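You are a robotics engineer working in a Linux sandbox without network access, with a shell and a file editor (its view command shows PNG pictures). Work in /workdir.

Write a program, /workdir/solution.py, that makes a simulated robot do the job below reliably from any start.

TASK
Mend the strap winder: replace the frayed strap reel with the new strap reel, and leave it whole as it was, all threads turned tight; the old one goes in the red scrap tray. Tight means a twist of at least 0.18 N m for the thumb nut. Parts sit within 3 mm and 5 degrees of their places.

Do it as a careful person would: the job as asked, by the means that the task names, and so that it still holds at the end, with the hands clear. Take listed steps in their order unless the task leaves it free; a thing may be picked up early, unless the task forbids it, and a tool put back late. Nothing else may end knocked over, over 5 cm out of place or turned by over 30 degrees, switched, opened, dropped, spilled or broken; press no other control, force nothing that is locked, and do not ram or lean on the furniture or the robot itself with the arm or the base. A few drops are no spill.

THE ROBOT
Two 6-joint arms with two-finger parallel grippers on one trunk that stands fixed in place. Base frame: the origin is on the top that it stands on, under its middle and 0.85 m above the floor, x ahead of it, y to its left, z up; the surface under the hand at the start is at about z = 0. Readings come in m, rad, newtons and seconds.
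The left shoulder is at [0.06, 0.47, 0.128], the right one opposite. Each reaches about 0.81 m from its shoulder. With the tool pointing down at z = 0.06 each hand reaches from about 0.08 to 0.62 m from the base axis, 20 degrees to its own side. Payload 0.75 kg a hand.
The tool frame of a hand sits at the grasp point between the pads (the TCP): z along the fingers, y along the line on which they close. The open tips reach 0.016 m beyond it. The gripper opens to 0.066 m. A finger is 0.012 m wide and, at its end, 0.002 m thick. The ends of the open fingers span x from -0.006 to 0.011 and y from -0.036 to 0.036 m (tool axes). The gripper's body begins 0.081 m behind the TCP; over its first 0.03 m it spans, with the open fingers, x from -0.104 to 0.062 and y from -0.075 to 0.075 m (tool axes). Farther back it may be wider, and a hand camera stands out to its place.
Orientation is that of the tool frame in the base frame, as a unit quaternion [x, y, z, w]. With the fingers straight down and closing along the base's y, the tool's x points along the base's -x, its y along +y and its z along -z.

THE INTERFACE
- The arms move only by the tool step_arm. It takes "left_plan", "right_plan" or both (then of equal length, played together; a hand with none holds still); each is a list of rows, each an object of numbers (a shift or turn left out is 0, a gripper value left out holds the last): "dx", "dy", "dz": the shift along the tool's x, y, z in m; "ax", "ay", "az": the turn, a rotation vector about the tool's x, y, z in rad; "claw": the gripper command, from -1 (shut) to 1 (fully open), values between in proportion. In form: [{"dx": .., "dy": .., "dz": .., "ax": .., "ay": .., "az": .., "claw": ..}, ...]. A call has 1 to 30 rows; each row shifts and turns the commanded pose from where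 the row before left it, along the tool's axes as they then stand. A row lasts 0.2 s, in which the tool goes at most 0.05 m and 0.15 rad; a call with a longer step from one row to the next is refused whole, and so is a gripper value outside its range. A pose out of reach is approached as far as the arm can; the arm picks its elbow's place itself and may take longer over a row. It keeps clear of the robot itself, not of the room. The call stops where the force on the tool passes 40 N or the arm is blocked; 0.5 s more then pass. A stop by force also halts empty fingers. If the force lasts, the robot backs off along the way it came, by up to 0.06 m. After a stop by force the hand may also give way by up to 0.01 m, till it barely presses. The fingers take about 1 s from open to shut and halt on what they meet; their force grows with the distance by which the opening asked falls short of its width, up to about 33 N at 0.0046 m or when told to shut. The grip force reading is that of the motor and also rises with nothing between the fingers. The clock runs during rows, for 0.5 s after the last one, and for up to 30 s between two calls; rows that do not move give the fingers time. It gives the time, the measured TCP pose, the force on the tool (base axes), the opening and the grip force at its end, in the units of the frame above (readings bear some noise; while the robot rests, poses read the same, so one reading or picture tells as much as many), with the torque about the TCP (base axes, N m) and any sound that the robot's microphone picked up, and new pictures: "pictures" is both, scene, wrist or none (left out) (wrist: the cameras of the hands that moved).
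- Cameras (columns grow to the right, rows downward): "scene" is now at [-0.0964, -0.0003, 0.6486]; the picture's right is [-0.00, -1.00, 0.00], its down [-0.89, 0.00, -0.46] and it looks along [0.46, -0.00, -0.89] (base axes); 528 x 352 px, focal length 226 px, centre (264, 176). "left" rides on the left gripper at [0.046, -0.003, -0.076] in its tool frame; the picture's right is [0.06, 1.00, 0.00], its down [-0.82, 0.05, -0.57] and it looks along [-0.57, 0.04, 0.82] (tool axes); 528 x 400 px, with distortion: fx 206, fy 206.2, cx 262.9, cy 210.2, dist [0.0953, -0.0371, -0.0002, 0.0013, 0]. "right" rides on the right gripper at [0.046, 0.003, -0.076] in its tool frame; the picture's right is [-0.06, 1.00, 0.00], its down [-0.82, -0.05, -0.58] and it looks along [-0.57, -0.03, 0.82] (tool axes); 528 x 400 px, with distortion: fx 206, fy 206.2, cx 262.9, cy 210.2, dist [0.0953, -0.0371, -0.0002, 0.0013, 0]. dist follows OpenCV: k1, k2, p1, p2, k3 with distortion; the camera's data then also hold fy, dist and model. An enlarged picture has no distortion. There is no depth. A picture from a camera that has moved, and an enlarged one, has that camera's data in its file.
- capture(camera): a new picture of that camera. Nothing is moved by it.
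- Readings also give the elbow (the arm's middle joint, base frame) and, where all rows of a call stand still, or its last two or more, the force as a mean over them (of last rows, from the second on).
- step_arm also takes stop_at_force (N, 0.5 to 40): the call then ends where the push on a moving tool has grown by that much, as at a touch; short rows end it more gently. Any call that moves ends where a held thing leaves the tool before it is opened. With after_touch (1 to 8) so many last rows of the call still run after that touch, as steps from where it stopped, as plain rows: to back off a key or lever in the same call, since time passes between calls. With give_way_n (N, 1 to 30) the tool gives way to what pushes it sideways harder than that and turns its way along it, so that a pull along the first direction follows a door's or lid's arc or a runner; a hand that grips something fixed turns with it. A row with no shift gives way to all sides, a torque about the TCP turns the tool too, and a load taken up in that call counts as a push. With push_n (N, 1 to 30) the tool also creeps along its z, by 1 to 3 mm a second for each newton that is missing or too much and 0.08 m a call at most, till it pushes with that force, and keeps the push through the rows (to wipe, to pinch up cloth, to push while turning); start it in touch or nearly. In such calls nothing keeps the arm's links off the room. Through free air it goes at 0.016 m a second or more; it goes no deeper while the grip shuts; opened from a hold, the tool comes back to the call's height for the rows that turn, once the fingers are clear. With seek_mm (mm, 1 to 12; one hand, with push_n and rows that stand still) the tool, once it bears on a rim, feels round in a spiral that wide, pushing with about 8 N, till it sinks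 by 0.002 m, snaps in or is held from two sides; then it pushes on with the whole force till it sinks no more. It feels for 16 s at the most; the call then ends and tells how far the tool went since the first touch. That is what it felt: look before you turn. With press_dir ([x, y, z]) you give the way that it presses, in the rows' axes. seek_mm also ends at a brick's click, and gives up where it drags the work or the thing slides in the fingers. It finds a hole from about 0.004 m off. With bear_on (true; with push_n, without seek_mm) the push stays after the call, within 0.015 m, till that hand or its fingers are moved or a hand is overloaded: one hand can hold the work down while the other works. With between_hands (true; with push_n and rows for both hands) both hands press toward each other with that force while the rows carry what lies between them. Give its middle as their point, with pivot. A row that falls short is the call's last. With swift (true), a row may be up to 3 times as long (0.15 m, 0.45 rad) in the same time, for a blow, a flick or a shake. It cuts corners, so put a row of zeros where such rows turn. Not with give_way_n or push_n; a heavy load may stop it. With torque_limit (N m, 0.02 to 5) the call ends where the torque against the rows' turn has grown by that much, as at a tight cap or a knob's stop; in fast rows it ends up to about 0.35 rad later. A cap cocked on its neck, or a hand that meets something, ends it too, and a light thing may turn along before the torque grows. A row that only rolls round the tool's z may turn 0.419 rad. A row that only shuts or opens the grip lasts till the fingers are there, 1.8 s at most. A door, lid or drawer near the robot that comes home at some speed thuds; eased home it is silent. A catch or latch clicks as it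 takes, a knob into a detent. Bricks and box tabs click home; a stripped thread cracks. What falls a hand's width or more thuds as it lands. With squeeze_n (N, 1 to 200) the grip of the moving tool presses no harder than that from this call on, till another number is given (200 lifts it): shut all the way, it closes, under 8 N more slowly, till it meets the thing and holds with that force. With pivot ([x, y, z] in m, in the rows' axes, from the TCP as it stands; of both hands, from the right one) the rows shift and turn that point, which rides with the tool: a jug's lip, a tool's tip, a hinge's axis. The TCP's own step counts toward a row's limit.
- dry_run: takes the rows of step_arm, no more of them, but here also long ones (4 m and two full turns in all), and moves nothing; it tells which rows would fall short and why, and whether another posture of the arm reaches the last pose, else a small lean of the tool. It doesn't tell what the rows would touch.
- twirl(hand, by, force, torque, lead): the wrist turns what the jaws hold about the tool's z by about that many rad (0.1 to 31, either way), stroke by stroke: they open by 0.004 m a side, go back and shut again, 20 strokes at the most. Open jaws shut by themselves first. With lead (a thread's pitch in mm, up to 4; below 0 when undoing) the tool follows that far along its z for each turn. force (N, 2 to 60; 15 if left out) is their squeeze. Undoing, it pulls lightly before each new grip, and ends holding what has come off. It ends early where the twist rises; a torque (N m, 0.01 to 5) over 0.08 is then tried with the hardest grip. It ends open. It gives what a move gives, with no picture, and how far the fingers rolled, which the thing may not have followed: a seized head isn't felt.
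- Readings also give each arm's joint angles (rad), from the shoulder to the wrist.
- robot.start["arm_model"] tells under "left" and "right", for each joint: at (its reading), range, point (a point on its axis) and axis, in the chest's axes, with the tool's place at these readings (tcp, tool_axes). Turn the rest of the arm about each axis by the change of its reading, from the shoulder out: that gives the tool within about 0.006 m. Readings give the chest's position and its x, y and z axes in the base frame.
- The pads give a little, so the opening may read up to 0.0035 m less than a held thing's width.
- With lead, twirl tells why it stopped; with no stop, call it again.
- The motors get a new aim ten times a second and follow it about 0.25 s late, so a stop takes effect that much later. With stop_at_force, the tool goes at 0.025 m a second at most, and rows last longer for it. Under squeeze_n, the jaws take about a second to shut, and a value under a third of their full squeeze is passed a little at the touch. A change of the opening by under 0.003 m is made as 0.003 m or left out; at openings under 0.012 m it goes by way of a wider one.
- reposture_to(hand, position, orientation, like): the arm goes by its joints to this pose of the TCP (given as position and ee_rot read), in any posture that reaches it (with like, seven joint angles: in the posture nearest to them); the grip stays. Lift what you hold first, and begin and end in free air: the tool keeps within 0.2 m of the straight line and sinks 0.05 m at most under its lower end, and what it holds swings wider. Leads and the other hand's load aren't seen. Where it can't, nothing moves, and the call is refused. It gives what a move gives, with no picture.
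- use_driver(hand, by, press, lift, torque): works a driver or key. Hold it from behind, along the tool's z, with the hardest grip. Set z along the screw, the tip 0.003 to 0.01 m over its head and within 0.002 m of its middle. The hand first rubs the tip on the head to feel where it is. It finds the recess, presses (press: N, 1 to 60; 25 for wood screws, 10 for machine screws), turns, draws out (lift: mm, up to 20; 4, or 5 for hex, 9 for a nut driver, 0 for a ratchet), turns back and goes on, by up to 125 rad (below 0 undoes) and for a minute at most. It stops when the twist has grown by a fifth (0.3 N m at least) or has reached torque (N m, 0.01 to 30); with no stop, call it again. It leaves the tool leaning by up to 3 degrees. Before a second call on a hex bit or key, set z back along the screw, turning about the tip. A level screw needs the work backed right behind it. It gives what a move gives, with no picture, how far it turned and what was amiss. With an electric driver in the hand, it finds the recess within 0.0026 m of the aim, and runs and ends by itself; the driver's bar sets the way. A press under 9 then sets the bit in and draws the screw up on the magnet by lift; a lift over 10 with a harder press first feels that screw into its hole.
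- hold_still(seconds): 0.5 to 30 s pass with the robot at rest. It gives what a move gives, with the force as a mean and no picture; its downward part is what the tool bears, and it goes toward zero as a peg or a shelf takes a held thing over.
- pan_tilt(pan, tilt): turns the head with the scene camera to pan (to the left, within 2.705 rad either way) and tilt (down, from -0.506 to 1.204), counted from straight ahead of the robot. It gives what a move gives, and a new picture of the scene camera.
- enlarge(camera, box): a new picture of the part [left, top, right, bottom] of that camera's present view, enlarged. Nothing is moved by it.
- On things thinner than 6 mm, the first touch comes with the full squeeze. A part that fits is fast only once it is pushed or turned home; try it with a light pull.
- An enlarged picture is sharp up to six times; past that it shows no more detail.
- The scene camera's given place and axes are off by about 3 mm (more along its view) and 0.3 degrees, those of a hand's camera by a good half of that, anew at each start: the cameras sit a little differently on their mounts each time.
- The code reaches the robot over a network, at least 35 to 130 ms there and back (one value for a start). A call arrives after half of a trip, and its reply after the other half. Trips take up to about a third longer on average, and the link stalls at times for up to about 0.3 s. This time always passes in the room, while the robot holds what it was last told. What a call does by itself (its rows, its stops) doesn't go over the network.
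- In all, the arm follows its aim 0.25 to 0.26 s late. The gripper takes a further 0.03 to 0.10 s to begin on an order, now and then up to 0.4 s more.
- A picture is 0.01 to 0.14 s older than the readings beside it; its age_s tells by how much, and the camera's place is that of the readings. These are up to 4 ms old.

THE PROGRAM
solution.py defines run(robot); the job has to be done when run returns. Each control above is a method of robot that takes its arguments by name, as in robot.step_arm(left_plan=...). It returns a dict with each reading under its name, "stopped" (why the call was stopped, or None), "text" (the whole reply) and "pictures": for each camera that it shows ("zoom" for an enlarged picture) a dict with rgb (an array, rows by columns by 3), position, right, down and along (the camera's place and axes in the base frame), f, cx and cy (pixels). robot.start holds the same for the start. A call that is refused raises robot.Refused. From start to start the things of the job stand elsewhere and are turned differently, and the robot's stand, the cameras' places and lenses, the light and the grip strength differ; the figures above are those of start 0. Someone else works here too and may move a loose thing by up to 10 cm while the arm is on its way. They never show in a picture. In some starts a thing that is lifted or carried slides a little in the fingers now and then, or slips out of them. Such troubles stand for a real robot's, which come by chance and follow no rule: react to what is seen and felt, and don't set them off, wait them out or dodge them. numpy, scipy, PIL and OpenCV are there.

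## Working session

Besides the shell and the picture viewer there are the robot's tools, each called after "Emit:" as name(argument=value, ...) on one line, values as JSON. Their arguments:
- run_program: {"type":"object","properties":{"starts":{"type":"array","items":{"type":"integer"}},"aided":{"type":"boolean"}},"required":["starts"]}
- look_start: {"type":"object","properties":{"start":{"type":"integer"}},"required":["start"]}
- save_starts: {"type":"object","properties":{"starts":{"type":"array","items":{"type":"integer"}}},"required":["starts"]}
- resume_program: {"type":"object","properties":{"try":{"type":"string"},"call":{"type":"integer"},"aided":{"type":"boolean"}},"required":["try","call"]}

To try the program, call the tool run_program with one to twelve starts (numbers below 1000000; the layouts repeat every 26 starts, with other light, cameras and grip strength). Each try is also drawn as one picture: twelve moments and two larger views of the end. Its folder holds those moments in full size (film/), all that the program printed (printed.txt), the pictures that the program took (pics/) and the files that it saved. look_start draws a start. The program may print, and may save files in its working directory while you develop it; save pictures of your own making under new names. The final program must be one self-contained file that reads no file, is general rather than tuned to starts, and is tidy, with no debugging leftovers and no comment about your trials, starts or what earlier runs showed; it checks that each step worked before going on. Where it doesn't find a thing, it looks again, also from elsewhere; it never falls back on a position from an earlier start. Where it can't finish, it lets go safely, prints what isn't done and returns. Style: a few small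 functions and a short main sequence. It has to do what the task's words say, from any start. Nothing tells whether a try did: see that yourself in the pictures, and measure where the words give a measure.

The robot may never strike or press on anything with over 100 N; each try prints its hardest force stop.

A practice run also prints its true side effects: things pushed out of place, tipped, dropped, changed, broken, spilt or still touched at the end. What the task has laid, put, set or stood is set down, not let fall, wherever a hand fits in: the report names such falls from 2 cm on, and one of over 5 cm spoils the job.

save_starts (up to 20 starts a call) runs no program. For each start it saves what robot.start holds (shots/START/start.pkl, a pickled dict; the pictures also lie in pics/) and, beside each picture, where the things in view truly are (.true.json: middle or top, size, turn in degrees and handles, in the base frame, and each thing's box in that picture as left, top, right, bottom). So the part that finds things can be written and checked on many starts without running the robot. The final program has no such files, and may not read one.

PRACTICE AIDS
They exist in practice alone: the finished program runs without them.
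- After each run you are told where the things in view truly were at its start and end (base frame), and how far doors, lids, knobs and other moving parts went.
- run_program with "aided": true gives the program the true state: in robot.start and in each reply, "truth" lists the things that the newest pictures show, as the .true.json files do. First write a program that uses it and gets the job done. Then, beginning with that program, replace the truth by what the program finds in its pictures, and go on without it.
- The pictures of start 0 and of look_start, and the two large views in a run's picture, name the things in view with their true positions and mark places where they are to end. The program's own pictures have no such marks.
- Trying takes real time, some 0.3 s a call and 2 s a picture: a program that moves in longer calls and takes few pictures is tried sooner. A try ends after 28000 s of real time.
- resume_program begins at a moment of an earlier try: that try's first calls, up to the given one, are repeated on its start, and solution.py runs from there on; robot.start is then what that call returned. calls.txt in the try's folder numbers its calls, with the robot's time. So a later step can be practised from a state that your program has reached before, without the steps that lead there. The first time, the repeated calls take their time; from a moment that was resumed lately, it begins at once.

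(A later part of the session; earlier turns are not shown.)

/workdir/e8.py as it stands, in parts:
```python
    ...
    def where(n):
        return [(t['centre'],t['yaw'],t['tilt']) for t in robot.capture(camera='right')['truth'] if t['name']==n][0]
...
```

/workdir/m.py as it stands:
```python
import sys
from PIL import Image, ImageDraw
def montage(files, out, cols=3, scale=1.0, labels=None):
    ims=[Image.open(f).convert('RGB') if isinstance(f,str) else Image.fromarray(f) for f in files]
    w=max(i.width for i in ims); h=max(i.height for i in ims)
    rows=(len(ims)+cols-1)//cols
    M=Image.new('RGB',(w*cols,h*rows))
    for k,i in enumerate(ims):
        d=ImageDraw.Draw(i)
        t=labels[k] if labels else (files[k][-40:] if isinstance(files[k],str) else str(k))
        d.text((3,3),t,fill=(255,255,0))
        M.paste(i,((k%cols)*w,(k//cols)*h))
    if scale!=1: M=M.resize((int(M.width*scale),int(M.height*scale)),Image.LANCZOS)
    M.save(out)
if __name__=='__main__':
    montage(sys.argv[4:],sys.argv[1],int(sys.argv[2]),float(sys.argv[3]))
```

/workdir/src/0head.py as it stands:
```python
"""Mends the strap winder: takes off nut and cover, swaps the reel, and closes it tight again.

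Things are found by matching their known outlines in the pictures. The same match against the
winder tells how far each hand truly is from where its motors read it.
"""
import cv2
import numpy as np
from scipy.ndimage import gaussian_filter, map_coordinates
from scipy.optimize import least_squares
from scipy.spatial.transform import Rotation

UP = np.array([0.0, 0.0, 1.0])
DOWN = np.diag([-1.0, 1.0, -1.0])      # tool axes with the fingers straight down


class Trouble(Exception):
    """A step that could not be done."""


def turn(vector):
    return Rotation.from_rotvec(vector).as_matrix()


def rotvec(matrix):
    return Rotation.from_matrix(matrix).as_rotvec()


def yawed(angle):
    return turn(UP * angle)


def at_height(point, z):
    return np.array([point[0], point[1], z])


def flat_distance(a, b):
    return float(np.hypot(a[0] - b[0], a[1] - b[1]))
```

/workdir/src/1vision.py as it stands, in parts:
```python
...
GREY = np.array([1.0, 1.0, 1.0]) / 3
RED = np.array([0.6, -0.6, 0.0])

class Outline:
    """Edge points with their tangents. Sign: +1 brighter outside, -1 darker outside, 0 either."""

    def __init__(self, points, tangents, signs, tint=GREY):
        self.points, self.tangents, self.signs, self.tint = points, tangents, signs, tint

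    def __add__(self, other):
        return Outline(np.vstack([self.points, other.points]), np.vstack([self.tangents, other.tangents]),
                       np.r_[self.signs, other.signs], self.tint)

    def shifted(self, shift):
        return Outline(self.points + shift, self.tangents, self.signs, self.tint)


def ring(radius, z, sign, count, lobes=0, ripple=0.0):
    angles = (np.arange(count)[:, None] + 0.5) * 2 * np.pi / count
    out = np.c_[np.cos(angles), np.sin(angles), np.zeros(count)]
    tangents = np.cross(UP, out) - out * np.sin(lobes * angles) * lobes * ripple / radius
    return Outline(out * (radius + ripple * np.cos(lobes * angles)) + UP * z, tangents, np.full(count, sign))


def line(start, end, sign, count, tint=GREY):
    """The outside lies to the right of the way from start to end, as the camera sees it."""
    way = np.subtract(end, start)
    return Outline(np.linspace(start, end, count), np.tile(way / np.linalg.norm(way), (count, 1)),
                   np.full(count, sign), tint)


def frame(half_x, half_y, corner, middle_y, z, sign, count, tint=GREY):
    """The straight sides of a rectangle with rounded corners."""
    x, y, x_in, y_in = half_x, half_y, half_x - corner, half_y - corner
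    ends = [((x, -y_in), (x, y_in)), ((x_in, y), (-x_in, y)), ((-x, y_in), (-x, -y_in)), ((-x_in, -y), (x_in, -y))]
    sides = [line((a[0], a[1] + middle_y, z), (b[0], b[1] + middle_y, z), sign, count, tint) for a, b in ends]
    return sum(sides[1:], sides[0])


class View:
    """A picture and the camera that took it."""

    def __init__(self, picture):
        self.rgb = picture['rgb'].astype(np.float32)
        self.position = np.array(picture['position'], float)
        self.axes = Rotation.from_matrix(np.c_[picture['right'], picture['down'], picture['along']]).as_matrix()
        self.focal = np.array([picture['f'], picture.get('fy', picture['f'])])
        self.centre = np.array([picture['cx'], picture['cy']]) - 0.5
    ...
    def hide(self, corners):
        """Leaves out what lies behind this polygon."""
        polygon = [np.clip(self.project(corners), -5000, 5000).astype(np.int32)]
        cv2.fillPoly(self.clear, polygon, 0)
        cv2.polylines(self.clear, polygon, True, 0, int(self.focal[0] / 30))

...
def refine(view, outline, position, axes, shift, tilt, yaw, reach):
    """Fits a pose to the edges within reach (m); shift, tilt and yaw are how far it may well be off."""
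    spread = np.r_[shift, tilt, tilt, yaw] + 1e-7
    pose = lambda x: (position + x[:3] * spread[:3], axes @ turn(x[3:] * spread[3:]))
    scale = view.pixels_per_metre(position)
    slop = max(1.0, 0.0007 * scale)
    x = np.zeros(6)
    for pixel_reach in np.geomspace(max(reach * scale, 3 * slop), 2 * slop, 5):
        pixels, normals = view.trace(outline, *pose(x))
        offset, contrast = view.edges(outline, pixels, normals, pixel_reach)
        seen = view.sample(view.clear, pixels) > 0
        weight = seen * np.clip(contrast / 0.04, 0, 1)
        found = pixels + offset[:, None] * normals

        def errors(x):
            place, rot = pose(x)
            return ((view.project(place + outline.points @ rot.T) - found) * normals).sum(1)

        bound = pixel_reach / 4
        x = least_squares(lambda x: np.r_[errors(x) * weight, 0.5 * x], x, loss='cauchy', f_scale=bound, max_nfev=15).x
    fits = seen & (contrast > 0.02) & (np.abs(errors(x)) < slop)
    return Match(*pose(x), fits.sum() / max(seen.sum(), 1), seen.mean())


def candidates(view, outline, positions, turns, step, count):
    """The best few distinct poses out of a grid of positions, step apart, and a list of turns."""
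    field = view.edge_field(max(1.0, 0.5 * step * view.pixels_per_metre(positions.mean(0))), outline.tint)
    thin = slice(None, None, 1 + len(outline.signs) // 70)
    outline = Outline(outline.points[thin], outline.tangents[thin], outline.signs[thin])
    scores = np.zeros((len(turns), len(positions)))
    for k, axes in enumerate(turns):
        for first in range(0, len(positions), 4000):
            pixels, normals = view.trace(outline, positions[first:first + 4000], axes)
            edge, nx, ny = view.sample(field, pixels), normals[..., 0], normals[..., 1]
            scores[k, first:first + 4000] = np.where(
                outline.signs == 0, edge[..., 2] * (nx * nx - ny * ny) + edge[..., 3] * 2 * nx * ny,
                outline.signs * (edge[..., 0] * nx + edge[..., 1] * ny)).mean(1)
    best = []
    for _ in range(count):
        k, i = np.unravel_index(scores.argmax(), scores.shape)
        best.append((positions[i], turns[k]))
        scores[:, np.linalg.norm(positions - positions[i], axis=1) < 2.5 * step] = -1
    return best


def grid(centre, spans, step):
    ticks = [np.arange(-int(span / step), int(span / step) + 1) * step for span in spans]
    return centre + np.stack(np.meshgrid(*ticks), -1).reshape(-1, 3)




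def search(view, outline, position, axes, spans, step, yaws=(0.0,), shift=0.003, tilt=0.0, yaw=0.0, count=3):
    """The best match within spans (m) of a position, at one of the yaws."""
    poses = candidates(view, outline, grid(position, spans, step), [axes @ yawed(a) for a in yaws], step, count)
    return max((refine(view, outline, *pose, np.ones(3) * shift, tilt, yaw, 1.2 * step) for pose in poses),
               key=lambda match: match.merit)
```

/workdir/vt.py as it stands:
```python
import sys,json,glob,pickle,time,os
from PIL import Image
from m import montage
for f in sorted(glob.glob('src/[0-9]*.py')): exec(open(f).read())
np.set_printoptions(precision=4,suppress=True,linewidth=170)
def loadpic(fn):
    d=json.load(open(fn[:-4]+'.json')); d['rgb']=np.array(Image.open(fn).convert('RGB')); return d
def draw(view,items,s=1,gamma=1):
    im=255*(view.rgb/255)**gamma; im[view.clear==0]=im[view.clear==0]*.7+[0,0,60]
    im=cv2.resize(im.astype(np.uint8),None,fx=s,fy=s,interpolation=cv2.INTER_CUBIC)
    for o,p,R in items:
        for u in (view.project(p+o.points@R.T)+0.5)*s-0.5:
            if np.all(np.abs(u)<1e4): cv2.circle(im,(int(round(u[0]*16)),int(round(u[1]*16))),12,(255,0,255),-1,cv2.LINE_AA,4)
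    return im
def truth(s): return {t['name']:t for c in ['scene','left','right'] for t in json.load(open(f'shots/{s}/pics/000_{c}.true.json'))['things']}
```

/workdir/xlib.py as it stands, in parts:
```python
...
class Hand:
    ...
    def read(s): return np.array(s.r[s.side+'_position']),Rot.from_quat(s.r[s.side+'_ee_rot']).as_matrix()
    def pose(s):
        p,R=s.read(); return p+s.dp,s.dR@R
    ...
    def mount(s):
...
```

View /workdir/v/a.png

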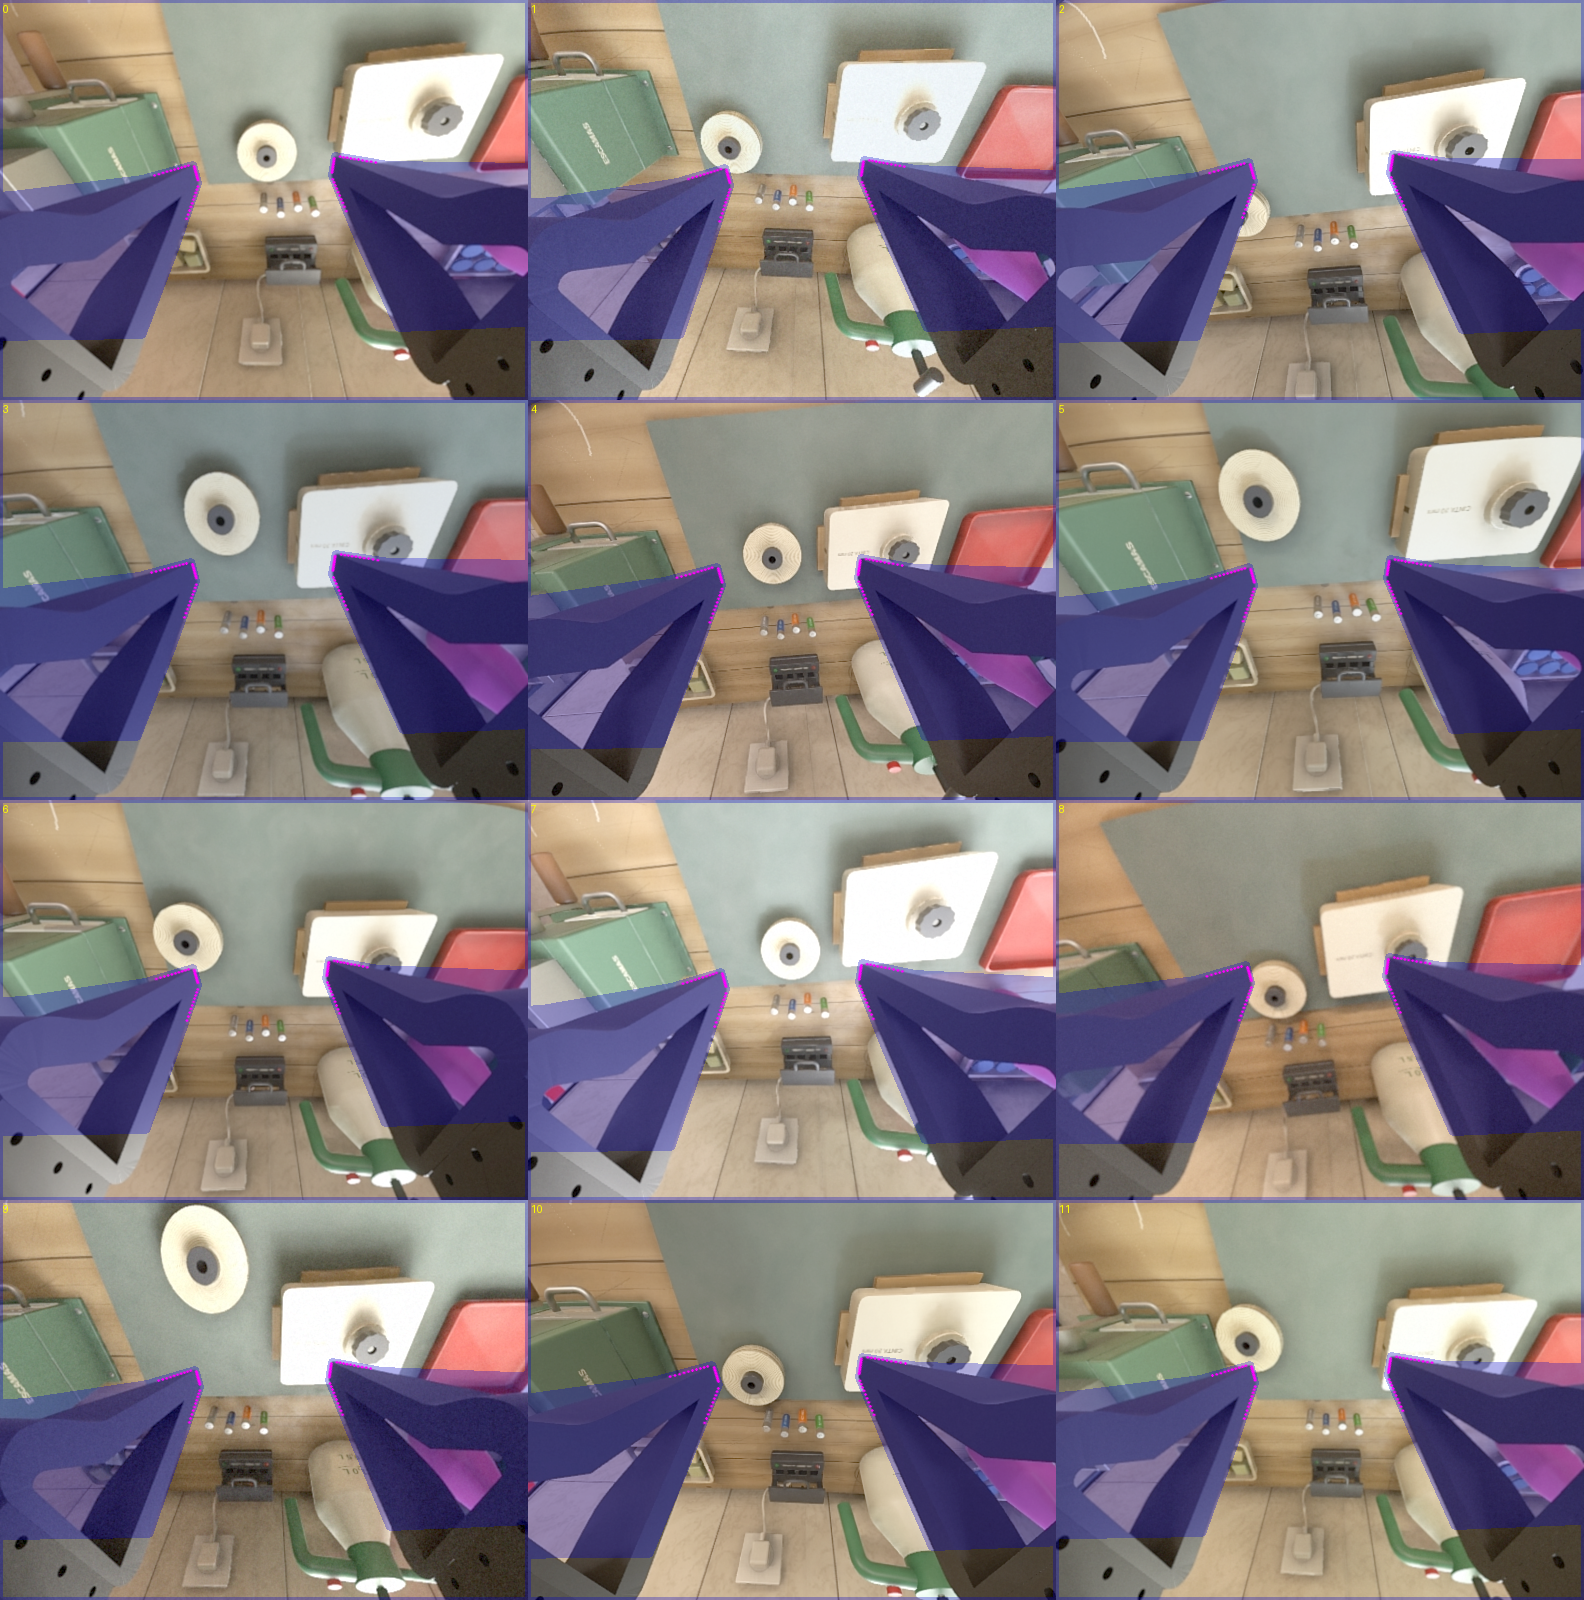

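```bash
cd /workdir && cat > src/1wshapes.py <<'EOF'


# ---------------------------------------------------------------- the things and their shapes (m)

BOARD_TOP = 0.009
BOARD = np.array([[-0.163, -0.309], [0.103, 0.271]])    # its corners, from the winder's stud
STUD_TIP = 0.0715                                       # above the board
PITCH = 0.00125


def reel_outline(strap_sign):
    return ring(0.045, 0.022, strap_sign, 72) + ring(0.016, 0.036, -strap_sign, 28) + ring(0.0056, 0.036, 1, 14)


def fingertip_outline():
    """The edges of the open fingers, in the tool's frame."""
    corners = np.array([(0.0113, 0.0436, 0.0), (0.0089, 0.035, 0.0144), (0.0077, 0.033, 0.016),
                        (0.0006, 0.033, 0.016), (-0.0018, 0.033, 0.0136), (-0.0053, 0.033, -0.008)])
    ends = np.vstack([corners, corners[::-1] * [1, -1, 1]])
    edges = [line(a, b, 1, 10) for a, b in zip(ends[::2], ends[1::2])]
    return sum(edges[1:], edges[0])


NUT = ring(0.0164, 0.018, 0, 72, lobes=12, ripple=0.0006) + ring(0.0044, 0.018, 1, 20)
COVER = frame(0.056, 0.075, 0.008, -0.019, 0.010, -1, 24) + ring(0.0057, 0.022, 1, 12)
OPEN_CASE = frame(0.056, 0.075, 0.008, -0.019, 0.042, -1, 20) + frame(0.052, 0.071, 0.005, -0.019, 0.042, 1, 20)
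CLOSED_CASE = frame(0.056, 0.075, 0.008, -0.019, 0.046, -1, 24)
TRAY = frame(0.0625, 0.07, 0.012, 0.0, 0.022, -1, 20, RED)
FINGERTIPS = fingertip_outline()
FINGER = np.array([(0.0087, 0, 0.016), (0.0119, 0.013, -0.004), (0.021, 0.03, -0.03), (0.021, 0.12, -0.03),
                   (-0.012, 0.12, -0.068), (-0.012, 0, -0.068), (-0.0079, 0, -0.024), (-0.0014, 0, 0.016)])


class Thing:
    """A thing of the job; its origin is at its foot, on its bore.

    room: half its footprint, with what the fingers need; middle: y of that footprint's middle;
    yaws: the turns to try in a match; width and grip: its width between the fingers, and the
    TCP's height over its foot; seat: the height of its foot over the board when it is fitted.
    """

    def __init__(self, name, outline, room, middle=0.0, yaws=(0.0,), keyed=False, width=0.0, grip=0.0, seat=0.0):
        self.name, self.outline, self.room, self.middle = name, outline, np.array(room), middle
        self.yaws, self.keyed, self.width, self.grip, self.seat = np.array(yaws), keyed, width, grip, seat
        self.position, self.axes = None, np.eye(3)
EOF
cat > src/2arm.py <<'EOF'


# ---------------------------------------------------------------- moving

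JOINTS = [0, 1, 3, 4, 5, 6]            # the readings also list a joint that never moves
SLACK = np.array([0.0042, 0.010, 0.0065, 0.001, 0.001, 0.004])   # rad by which friction holds each joint back
ROW_KEYS = ('dx', 'dy', 'dz', 'ax', 'ay', 'az')
WIDE_OPEN = 0.066


class Chain:
    """The joints of one arm."""

    def __init__(self, start, side):
        model, chest = start['arm_model'][side], np.array(start['chest position'])
        self.rest, self.limits, self.axes = (np.array(model[key])[JOINTS] for key in ('at', 'range', 'axis'))
        self.limits[2, 0] = 0.26       # keep the elbow bent
        self.points = np.array(model['point'])[JOINTS] + chest
        self.tcp = np.array(model['tcp']) + chest
        self.tool = Rotation.from_matrix(np.transpose(model['tool_axes'])).as_matrix()

    def forward(self, angles):
        """Tool position, tool axes and Jacobian."""
        rot, shift, axes, points = np.eye(3), np.zeros(3), [], []
        for axis, point, step in zip(self.axes, self.points, turn(self.axes * (angles - self.rest)[:, None])):
            axes.append(rot @ axis)
            points.append(rot @ point + shift)
            shift = shift + rot @ (point - step @ point)
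            rot = rot @ step
        tcp = rot @ self.tcp + shift
        return tcp, rot @ self.tool, np.vstack([np.cross(axes, tcp - np.array(points)).T, np.transpose(axes)])

    def error(self, angles, position, axes):
        tcp, rot, _ = self.forward(angles)
        return np.r_[tcp - position, rotvec(rot @ axes.T)]

    def solve(self, position, axes, angles):
        """Joint angles near the given ones for a tool pose; at the end of its reach the tool leans."""
        weights = np.repeat([1.0, 0.03], 3)
        return least_squares(lambda q: self.error(q, position, axes) * weights, np.clip(angles, *self.limits.T),
                             lambda q: self.forward(q)[2] * weights[:, None], self.limits.T, 'dogbox',
                             gtol=1e-10, max_nfev=20).x


class Hand:
    """One arm. Its poses are true ones: the readings plus the error last seen by its camera."""

    def __init__(self, robot, side):
        self.robot, self.side = robot, side
        self.chain = Chain(robot.start, side)
        self.offset, self.skew, self.mount = np.zeros(3), np.eye(3), np.zeros(3)
        self.load, self.load_shift, self.load_turn = None, np.zeros(3), DOWN
        self.take(robot.start)
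        self.aim = self.angles.copy()

    def take(self, reply):
        self.read_position = np.array(reply[self.side + '_position'])
        self.read_axes = Rotation.from_quat(reply[self.side + '_ee_rot']).as_matrix()
        coarse = np.array(reply[self.side + '_joint angles'])[JOINTS]
        error = self.chain.error(coarse, self.read_position, self.read_axes)
        self.angles = coarse - np.linalg.lstsq(self.chain.forward(coarse)[2], error, rcond=1e-3)[0]
        self.gap, self.stopped = reply[self.side + '_finger_gap'], reply.get('stopped')
        self.twist = float(reply[self.side + '_moment'][2])

    @property
    def position(self):
        return self.read_position + self.offset

    @property
    def axes(self):
        return self.skew @ self.read_axes

    @property
    def load_pose(self):
        return self.position + self.axes @ self.load_shift, self.axes @ self.load_turn

    def step(self, rows, **options):
        self.take(self.robot.step_arm(**{self.side + '_plan': rows}, **options))
        if self.load and self.gap < self.load.width - 0.005:
            part, self.load = self.load, None
            part.position = self.load_pose[0]
            raise Slipped(f'the {part.name} slipped out of the fingers')

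    def move(self, position, axes, pace=0.025, touching=False):
        """Goes along a straight line, with each joint's aim led ahead by what its friction takes."""
        shift, twist = position - self.position, rotvec(axes @ self.axes.T)
        if abs(self.angles[5] - twist[2]) > 2.9 and abs(twist[2]) > 2:
            twist *= 1 - 2 * np.pi / np.linalg.norm(twist)      # the wrist has to go the long way round
        count = int(np.clip(max(np.linalg.norm(shift) / pace, np.linalg.norm(twist) / 0.1), 1, 29) + 0.99)
        before = stuck = angles = self.angles
        lead, aims = self.aim - self.angles, [self.aim]
        for share in np.arange(1, count + 1) / count:
            angles = self.chain.solve(self.read_position + shift * share,
                                      self.skew.T @ turn(twist * share) @ self.axes, angles)
            moving = np.abs(angles - stuck) > 0.0007
            lead = np.where(moving, SLACK * np.sign(angles - stuck), np.clip(lead, -SLACK, SLACK))
            stuck = np.where(moving, angles, stuck)
            aims.append(angles + lead)
        poses = [self.chain.forward(aim)[:2] for aim in aims]
        self.aim = aims[-1]
        try:
            self.step([dict(zip(ROW_KEYS, np.r_[r0.T @ (p1 - p0), rotvec(r0.T @ r1)].tolist()))
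                       for (p0, r0), (p1, r1) in zip(poses, poses[1:])] + [{}])
        finally:
            if not touching or self.stopped:
                sliding = np.abs(self.angles - before) > SLACK / 2 + 0.002
                self.aim = self.angles + np.where(sliding, lead, np.clip(self.aim - self.angles, -SLACK, SLACK))

    def settle(self, position, axes, within=0.001, pace=0.012):
        """Moves, and corrects until the tool is there."""
        for _ in range(5):
            self.move(position, axes, pace)
            if flat_distance(self.position, position) < within and abs(self.position[2] - position[2]) < 2 * within:
                break

    def carrying(self, position, axes):
        """The tool's pose that brings the load to this pose."""
        tool = axes @ self.load_turn.T
        return position - tool @ self.load_shift, tool

    def roll(self, angle, pace=0.41, **options):
        count = int(abs(angle) / pace) + 1
        self.step([{'az': float(angle / count)}] * count, **options)
        self.aim[5] = self.angles[5]

    def open(self, gap=WIDE_OPEN):
        self.load = None
        self.step([{'claw': min(2 * gap / WIDE_OPEN - 1, 1.0)}])

    def shut(self, squeeze=200):
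        self.step([{'claw': -1.0}], squeeze_n=squeeze)

    def picture(self, box=None):
        if box is None:
            return self.robot.capture(camera=self.side)['pictures'][self.side]
        return self.robot.enlarge(camera=self.side, box=box)['pictures']['zoom']

    def view(self, picture):
        """The picture from where the camera truly is, without the fingers."""
        view = View(picture)
        view.position = self.position + self.skew @ (view.position - self.read_position) + self.axes @ self.mount
        view.axes = self.skew @ view.axes
        for side in (1, -1):
            view.hide(self.position + ((FINGER + [0, self.gap / 2, 0]) * [1, side, 1]) @ self.axes.T)
        return view

    def find_mount(self):
        """Tells from the open fingertips how the camera sits on its mount."""
        match = search(View(self.picture()), FINGERTIPS, self.read_position, self.read_axes, [0.005] * 3, 0.001)
        if match.quality > 0.7:
            self.mount = self.read_axes.T @ (self.read_position - match.position)
        return match.quality > 0.7

    def correct(self, match, landmark):
        """Takes the hand's error to be what makes the match fall on the landmark."""
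        change = landmark.axes @ match.axes.T
        self.offset = landmark.position + change @ (self.position - match.position) - self.read_position
        self.skew = change @ self.skew
EOF
python3 - <<'EOF'
s=open('/workdir/src/0head.py').read()
s=s.replace('''def turn(vector):''','''class Slipped(Trouble):
    """The fingers have lost what they held."""


def turn(vector):''')
open('/workdir/src/0head.py','w').write(s)
EOF
cat > t14.py <<'EOF'
exec(open('vt.py').read())
class Rb: pass
ims=[]
for s in range(26):
    st=pickle.load(open(f'shots/{s}/start.pkl','rb')); T=truth(s)
    v=View(st['pictures']['scene']); out=[]; items=[]
    for n,o,yaws in (('thumb nut',CLOSED_CASE+ring(.0164,.076,1,24),np.radians([-20,-10,0,10,20])),('new strap reel',reel_outline(-1),[0]),('scrap tray',TRAY,np.radians([-20,-10,0,10,20]))):
        t=time.time()
        m=search(v,o,np.array([.33,-.1,BOARD_TOP]),np.eye(3),[.2,.42,0],.008,yaws,yaw=.1,count=5)
        out.append(f"{((m.position-T[n]['centre'])[:2]*1000).round(0)} {m.quality:.2f} {time.time()-t:.1f}")
    print(s,out)
EOF
python3 t14.py; python3 -c "
import pickle
st=pickle.load(open('/workdir/shots/0/start.pkl','rb')); print(st.keys()); print(st['arm_model']['right']['range'], st['arm_model']['right']['point'][:2])"
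```

```text
0 ['[0. 1.] 0.93 0.4', '[1. 1.] 0.93 0.2', '[-4. -1.] 0.81 0.3']
1 ['[-7.  2.] 0.93 0.4', '[-2.  1.] 0.89 0.2', '[-17.  -1.] 0.78 0.3']
2 ['[ 1. -4.] 0.93 0.4', '[-3. -2.] 0.85 0.3', '[-14.  -8.] 0.74 0.3']
3 ['[-4. -3.] 0.92 0.4', '[-7. -1.] 0.92 0.3', '[-16.  -7.] 0.76 0.3']
4 ['[ 0. -2.] 0.93 0.4', '[-4.  0.] 0.89 0.2', '[-14.  -6.] 0.86 0.3']
5 ['[-4. -5.] 0.93 0.4', '[-8. -1.] 0.89 0.2', '[-17.  -9.] 0.80 0.3']
6 ['[-1. -0.] 0.93 0.4', '[-3.  2.] 0.91 0.3', '[-19.  -6.] 0.74 0.3']
7 ['[-9. -1.] 0.94 0.4', '[-11.   1.] 0.89 0.2', '[-18.  -3.] 0.74 0.3']
8 ['[-3.  0.] 0.92 0.4', '[-4.  1.] 0.86 0.3', '[-15.  -2.] 0.75 0.3']
9 ['[-2.  0.] 0.92 0.4', '[-3.  2.] 0.91 0.2', '[-11.  -3.] 0.84 0.3']
10 ['[-3.  5.] 0.93 0.4', '[-4.  7.] 0.89 0.2', '[-23.  -0.] 0.74 0.4']
11 ['[ 3. -0.] 0.93 0.4', '[1. 2.] 0.89 0.3', '[-10.  -5.] 0.74 0.3']
12 ['[-0.  3.] 0.93 0.4', '[-2.  5.] 0.91 0.2', '[-13.  -2.] 0.76 0.3']
13 ['[-5.  3.] 0.93 0.4', '[-4.  5.] 0.88 0.2', '[-14.   1.] 0.75 0.3']
14 ['[-5. -2.] 0.93 0.4', '[-5. -1.] 0.87 0.3', '[-21.  -6.] 0.72 0.3']
15 ['[2. 1.] 0.93 0.4', '[0. 5.] 0.87 0.2', '[-6. -2.] 0.78 0.3']
16 ['[-5. -1.] 0.93 0.4', '[-7. -1.] 0.93 0.2', '[-20.  -4.] 0.74 0.3']
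17 ['[1. 0.] 0.93 0.4', '[-0.  2.] 0.94 0.2', '[ 1. -1.] 0.74 0.3']
18 ['[-1.  4.] 0.93 0.4', '[-2.  5.] 0.88 0.2', '[-22.  -3.] 0.74 0.3']
19 ['[-1.  1.] 0.92 0.4', '[1. 2.] 0.92 0.2', '[-16.  -4.] 0.74 0.3']
20 ['[-2. -2.] 0.93 0.4', '[-2.  0.] 0.88 0.2', '[-15.  -6.] 0.75 0.3']
21 ['[-2. -4.] 0.93 0.4', '[ 2. -3.] 0.81 0.2', '[-13.  -7.] 0.75 0.3']
22 ['[-4.  4.] 0.93 0.4', '[-6.  6.] 0.88 0.3', '[-22.  -1.] 0.75 0.3']
23 ['[-2.  4.] 0.93 0.4', '[-5.  6.] 0.89 0.3', '[-7.  1.] 0.75 0.3']
24 ['[ 1. -7.] 0.93 0.3', '[-1. -3.] 0.90 0.3', '[-6. -9.] 0.74 0.3']
25 ['[-1.  1.] 0.92 0.4', '[-3.  2.] 0.89 0.2', '[-15.  -3.] 0.78 0.3']
dict_keys(['stopped', 'text', 't', 'left_position', 'left_ee_rot', 'left_ft_force', 'left_moment', 'left_finger_gap', 'left_grip_force', 'left_joint angles', 'left_elbow', 'right_position', 'right_ee_rot', 'right_ft_force', 'right_moment', 'right_finger_gap', 'right_grip_force', 'right_joint angles', 'right_elbow', 'chest position', 'chest axes', 'head pan, tilt', 'pictures', 'arm_model'])
[[-3.05433, 3.05433], [-1.81514, 1.22173], [0.0, 0.0], [0.03491, 3.10669], [-3.05433, 3.05433], [-1.8326, 2.19911], [-3.05433, 3.05433]] [[0.06, -0.47, -0.048], [0.06, -0.47, 0.0]]
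```

```bash
cd /workdir && python3 - <<'EOF'
s=open('src/1vision.py').read()
a=s.index('class Outline:'); b=s.index('class View:')
s=s[:a]+'''class Outline:
    """Edge points with their tangents.

    sign: +1 brighter outside, -1 darker outside, 0 either; wall: the height of a side of the
    same colour below the edge, whose foot is what shows when that side faces the camera.
    """

    def __init__(self, points, tangents, sign, wall=0.0, tint=GREY):
        self.points, self.tangents, self.tint = points, tangents, tint
        self.signs, self.walls = sign + np.zeros(len(points)), wall + np.zeros(len(points))

    def __add__(self, other):
        return Outline(np.vstack([self.points, other.points]), np.vstack([self.tangents, other.tangents]),
                       np.r_[self.signs, other.signs], np.r_[self.walls, other.walls], self.tint)

    def seen_from(self, eye, most=1000):
        facing = ((eye - self.points) * np.cross(self.tangents, UP)).sum(1) > 0
        some = slice(None, None, 1 + len(self.points) // most)
        points = self.points - np.outer(self.walls * facing, UP)
        return Outline(points[some], self.tangents[some], self.signs[some], tint=self.tint)


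def ring(radius, z, count, sign, wall=0.0, lobes=0, ripple=0.0):
    angles = (np.arange(count)[:, None] + 0.5) * 2 * np.pi / count
    out = np.c_[np.cos(angles), np.sin(angles), np.zeros(count)]
    tangents = np.cross(UP, out) - out * np.sin(lobes * angles) * lobes * ripple / radius
    return Outline(out * (radius + ripple * np.cos(lobes * angles)) + UP * z, tangents, sign, wall)


def lines(ends, count, *style):
    """Straight edges between pairs of ends; the outside lies to the right of each, as the camera sees it."""
    starts, stops = ends[::2], ends[1::2]
    points = np.linspace(starts, stops, count, axis=1).reshape(-1, 3)
    return Outline(points, np.repeat((stops - starts) / np.linalg.norm(stops - starts, axis=1)[:, None], count, 0), *style)


def frame(x, y, corner, middle, count, *style):
    """The straight sides of a rectangle with half sizes x and y and rounded corners."""
    half = np.array([(x, corner - y, 0), (x, y - corner, 0), (x - corner, y, 0), (corner - x, y, 0)])
    return lines(np.vstack([half, -half]) + middle, count, *style)


'''+s[b:]
s=s.replace('''    spread = np.r_[shift, tilt, tilt, yaw] + 1e-7
''','''    outline = outline.seen_from((view.position - position) @ axes)
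    spread = np.r_[shift, tilt, tilt, yaw] + 1e-7
''')
s=s.replace('''    thin = slice(None, None, 1 + len(outline.signs) // 70)
    outline = Outline(outline.points[thin], outline.tangents[thin], outline.signs[thin])
''','''    outline = outline.seen_from((view.position - positions.mean(0)) @ turns[0], most=70)
''')
a=s.index('def search(')
s=s[:a]+'''def search(view, outline, position, axes, spans, step, yaws=(0.0,), tilt=0.0, count=4):
    """The best match within spans (m) of a position, near one of the yaws; a span of 0 is held fixed."""
    poses = candidates(view, outline, grid(position, spans, step), [axes @ yawed(a) for a in yaws], step, count)
    shift, yaw = np.minimum(spans, 0.005), 0.1 if len(yaws) > 1 else 0.0
    return max((refine(view, outline, *pose, shift, tilt, yaw, 1.2 * step) for pose in poses), key=lambda m: m.merit)
'''
open('src/1vision.py','w').write(s)
s=open('src/1wshapes.py').read()
a=s.index('def reel_outline'); b=s.index('FINGER = np')
s=s[:a]+'''BORE = ring(0.0056, 0.036, 14, 1)
NEW_REEL = ring(0.045, 0.022, 72, -1, 0.022) + ring(0.016, 0.036, 28, 1, 0.014) + BORE
OLD_REEL = ring(0.045, 0.022, 72, 0, 0.022) + ring(0.016, 0.036, 28, 0, 0.014) + BORE
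NUT = ring(0.0164, 0.018, 72, 0, 0.018, lobes=12, ripple=0.0006) + ring(0.0044, 0.018, 20, 1)
COVER = frame(0.056, 0.075, 0.008, (0, -0.019, 0.010), 24, -1) + ring(0.0057, 0.022, 12, 1)
CLOSED_CASE = frame(0.056, 0.075, 0.008, (0, -0.019, 0.046), 24, -1)
OPEN_CASE = (frame(0.056, 0.075, 0.008, (0, -0.019, 0.042), 20, -1)
             + frame(0.052, 0.071, 0.005, (0, -0.019, 0.042), 20, 1))
TRAY = frame(0.0625, 0.07, 0.012, (0, 0, 0.022), 20, -1, 0.022, RED)

# In the tool's frame: the edges of an open fingertip, and the bulk of a finger that is shut.
TIP = np.array([(0.0113, 0.0436, 0.0), (0.0089, 0.035, 0.0144), (0.0077, 0.033, 0.016),
                (0.0006, 0.033, 0.016), (-0.0018, 0.033, 0.0136), (-0.0053, 0.033, -0.008)])
FINGERTIPS = lines(np.vstack([TIP, TIP[::-1] * [1, -1, 1]]), 10, 1)
'''+s[b:]
open('src/1wshapes.py','w').write(s)
EOF
cat > t14.py <<'EOF'
exec(open('vt.py').read())
for s in range(0,26,2):
    st=pickle.load(open(f'shots/{s}/start.pkl','rb')); T=truth(s)
    v=View(st['pictures']['scene']); out=[]; items=[]
    for n,o,yaws in (('thumb nut',CLOSED_CASE,np.radians([-20,-10,0,10,20])),('new strap reel',NEW_REEL,[0]),('scrap tray',TRAY,np.radians([-20,-10,0,10,20]))):
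        t=time.time()
        m=search(v,o,np.array([.33,-.1,BOARD_TOP]),np.eye(3),[.2,.42,0],.008,yaws,count=5)
        out.append(f"{((m.position-T[n]['centre'])[:2]*1000).round(0)} {m.quality:.2f} {np.degrees(rotvec(m.axes)[2]):.1f}")
    print(s,out)
EOF
python3 t14.py
```

```text
0 ['[ 4. -0.] 1.00 0.4', '[ 4. -1.] 0.83 0.0', '[5. 1.] 1.00 -0.2']
2 ['[ 2. -4.] 1.00 -0.0', '[ 3. -6.] 0.89 -0.0', '[ 6. -3.] 1.00 0.3']
4 ['[-2. -1.] 1.00 -0.5', '[-2.  0.] 0.88 -0.0', '[ 2. -3.] 0.90 -0.8']
6 ['[ 4. -1.] 1.00 -0.2', '[ 4. -2.] 0.92 -0.0', '[6. 1.] 1.00 -0.3']
8 ['[ 1. -0.] 1.00 -0.2', '[ 2. -1.] 0.88 0.0', '[4. 1.] 1.00 -0.7']
10 ['[2. 4.] 1.00 0.4', '[5. 3.] 0.90 -0.0', '[2. 7.] 1.00 0.2']
12 ['[2. 3.] 1.00 -0.3', '[3. 3.] 0.87 -0.0', '[5. 5.] 1.00 -0.2']
14 ['[-1. -2.] 1.00 -0.0', '[-1. -4.] 0.87 0.0', '[1. 0.] 1.00 -0.2']
16 ['[-0. -2.] 1.00 -0.2', '[-1. -4.] 0.89 -0.0', '[2. 1.] 1.00 -0.3']
18 ['[0. 4.] 1.00 -0.2', '[-1.  4.] 0.94 -0.0', '[3. 5.] 0.99 -0.1']
20 ['[ 1. -2.] 1.00 -0.1', '[ 3. -3.] 0.90 0.0', '[ 2. -3.] 1.00 0.1']
22 ['[3. 4.] 1.00 -0.2', '[3. 3.] 0.84 0.0', '[5. 7.] 1.00 -0.5']
24 ['[ 6. -8.] 1.00 -0.1', '[  7. -10.] 0.84 -0.0', '[ 9. -8.] 1.00 -0.0']
```

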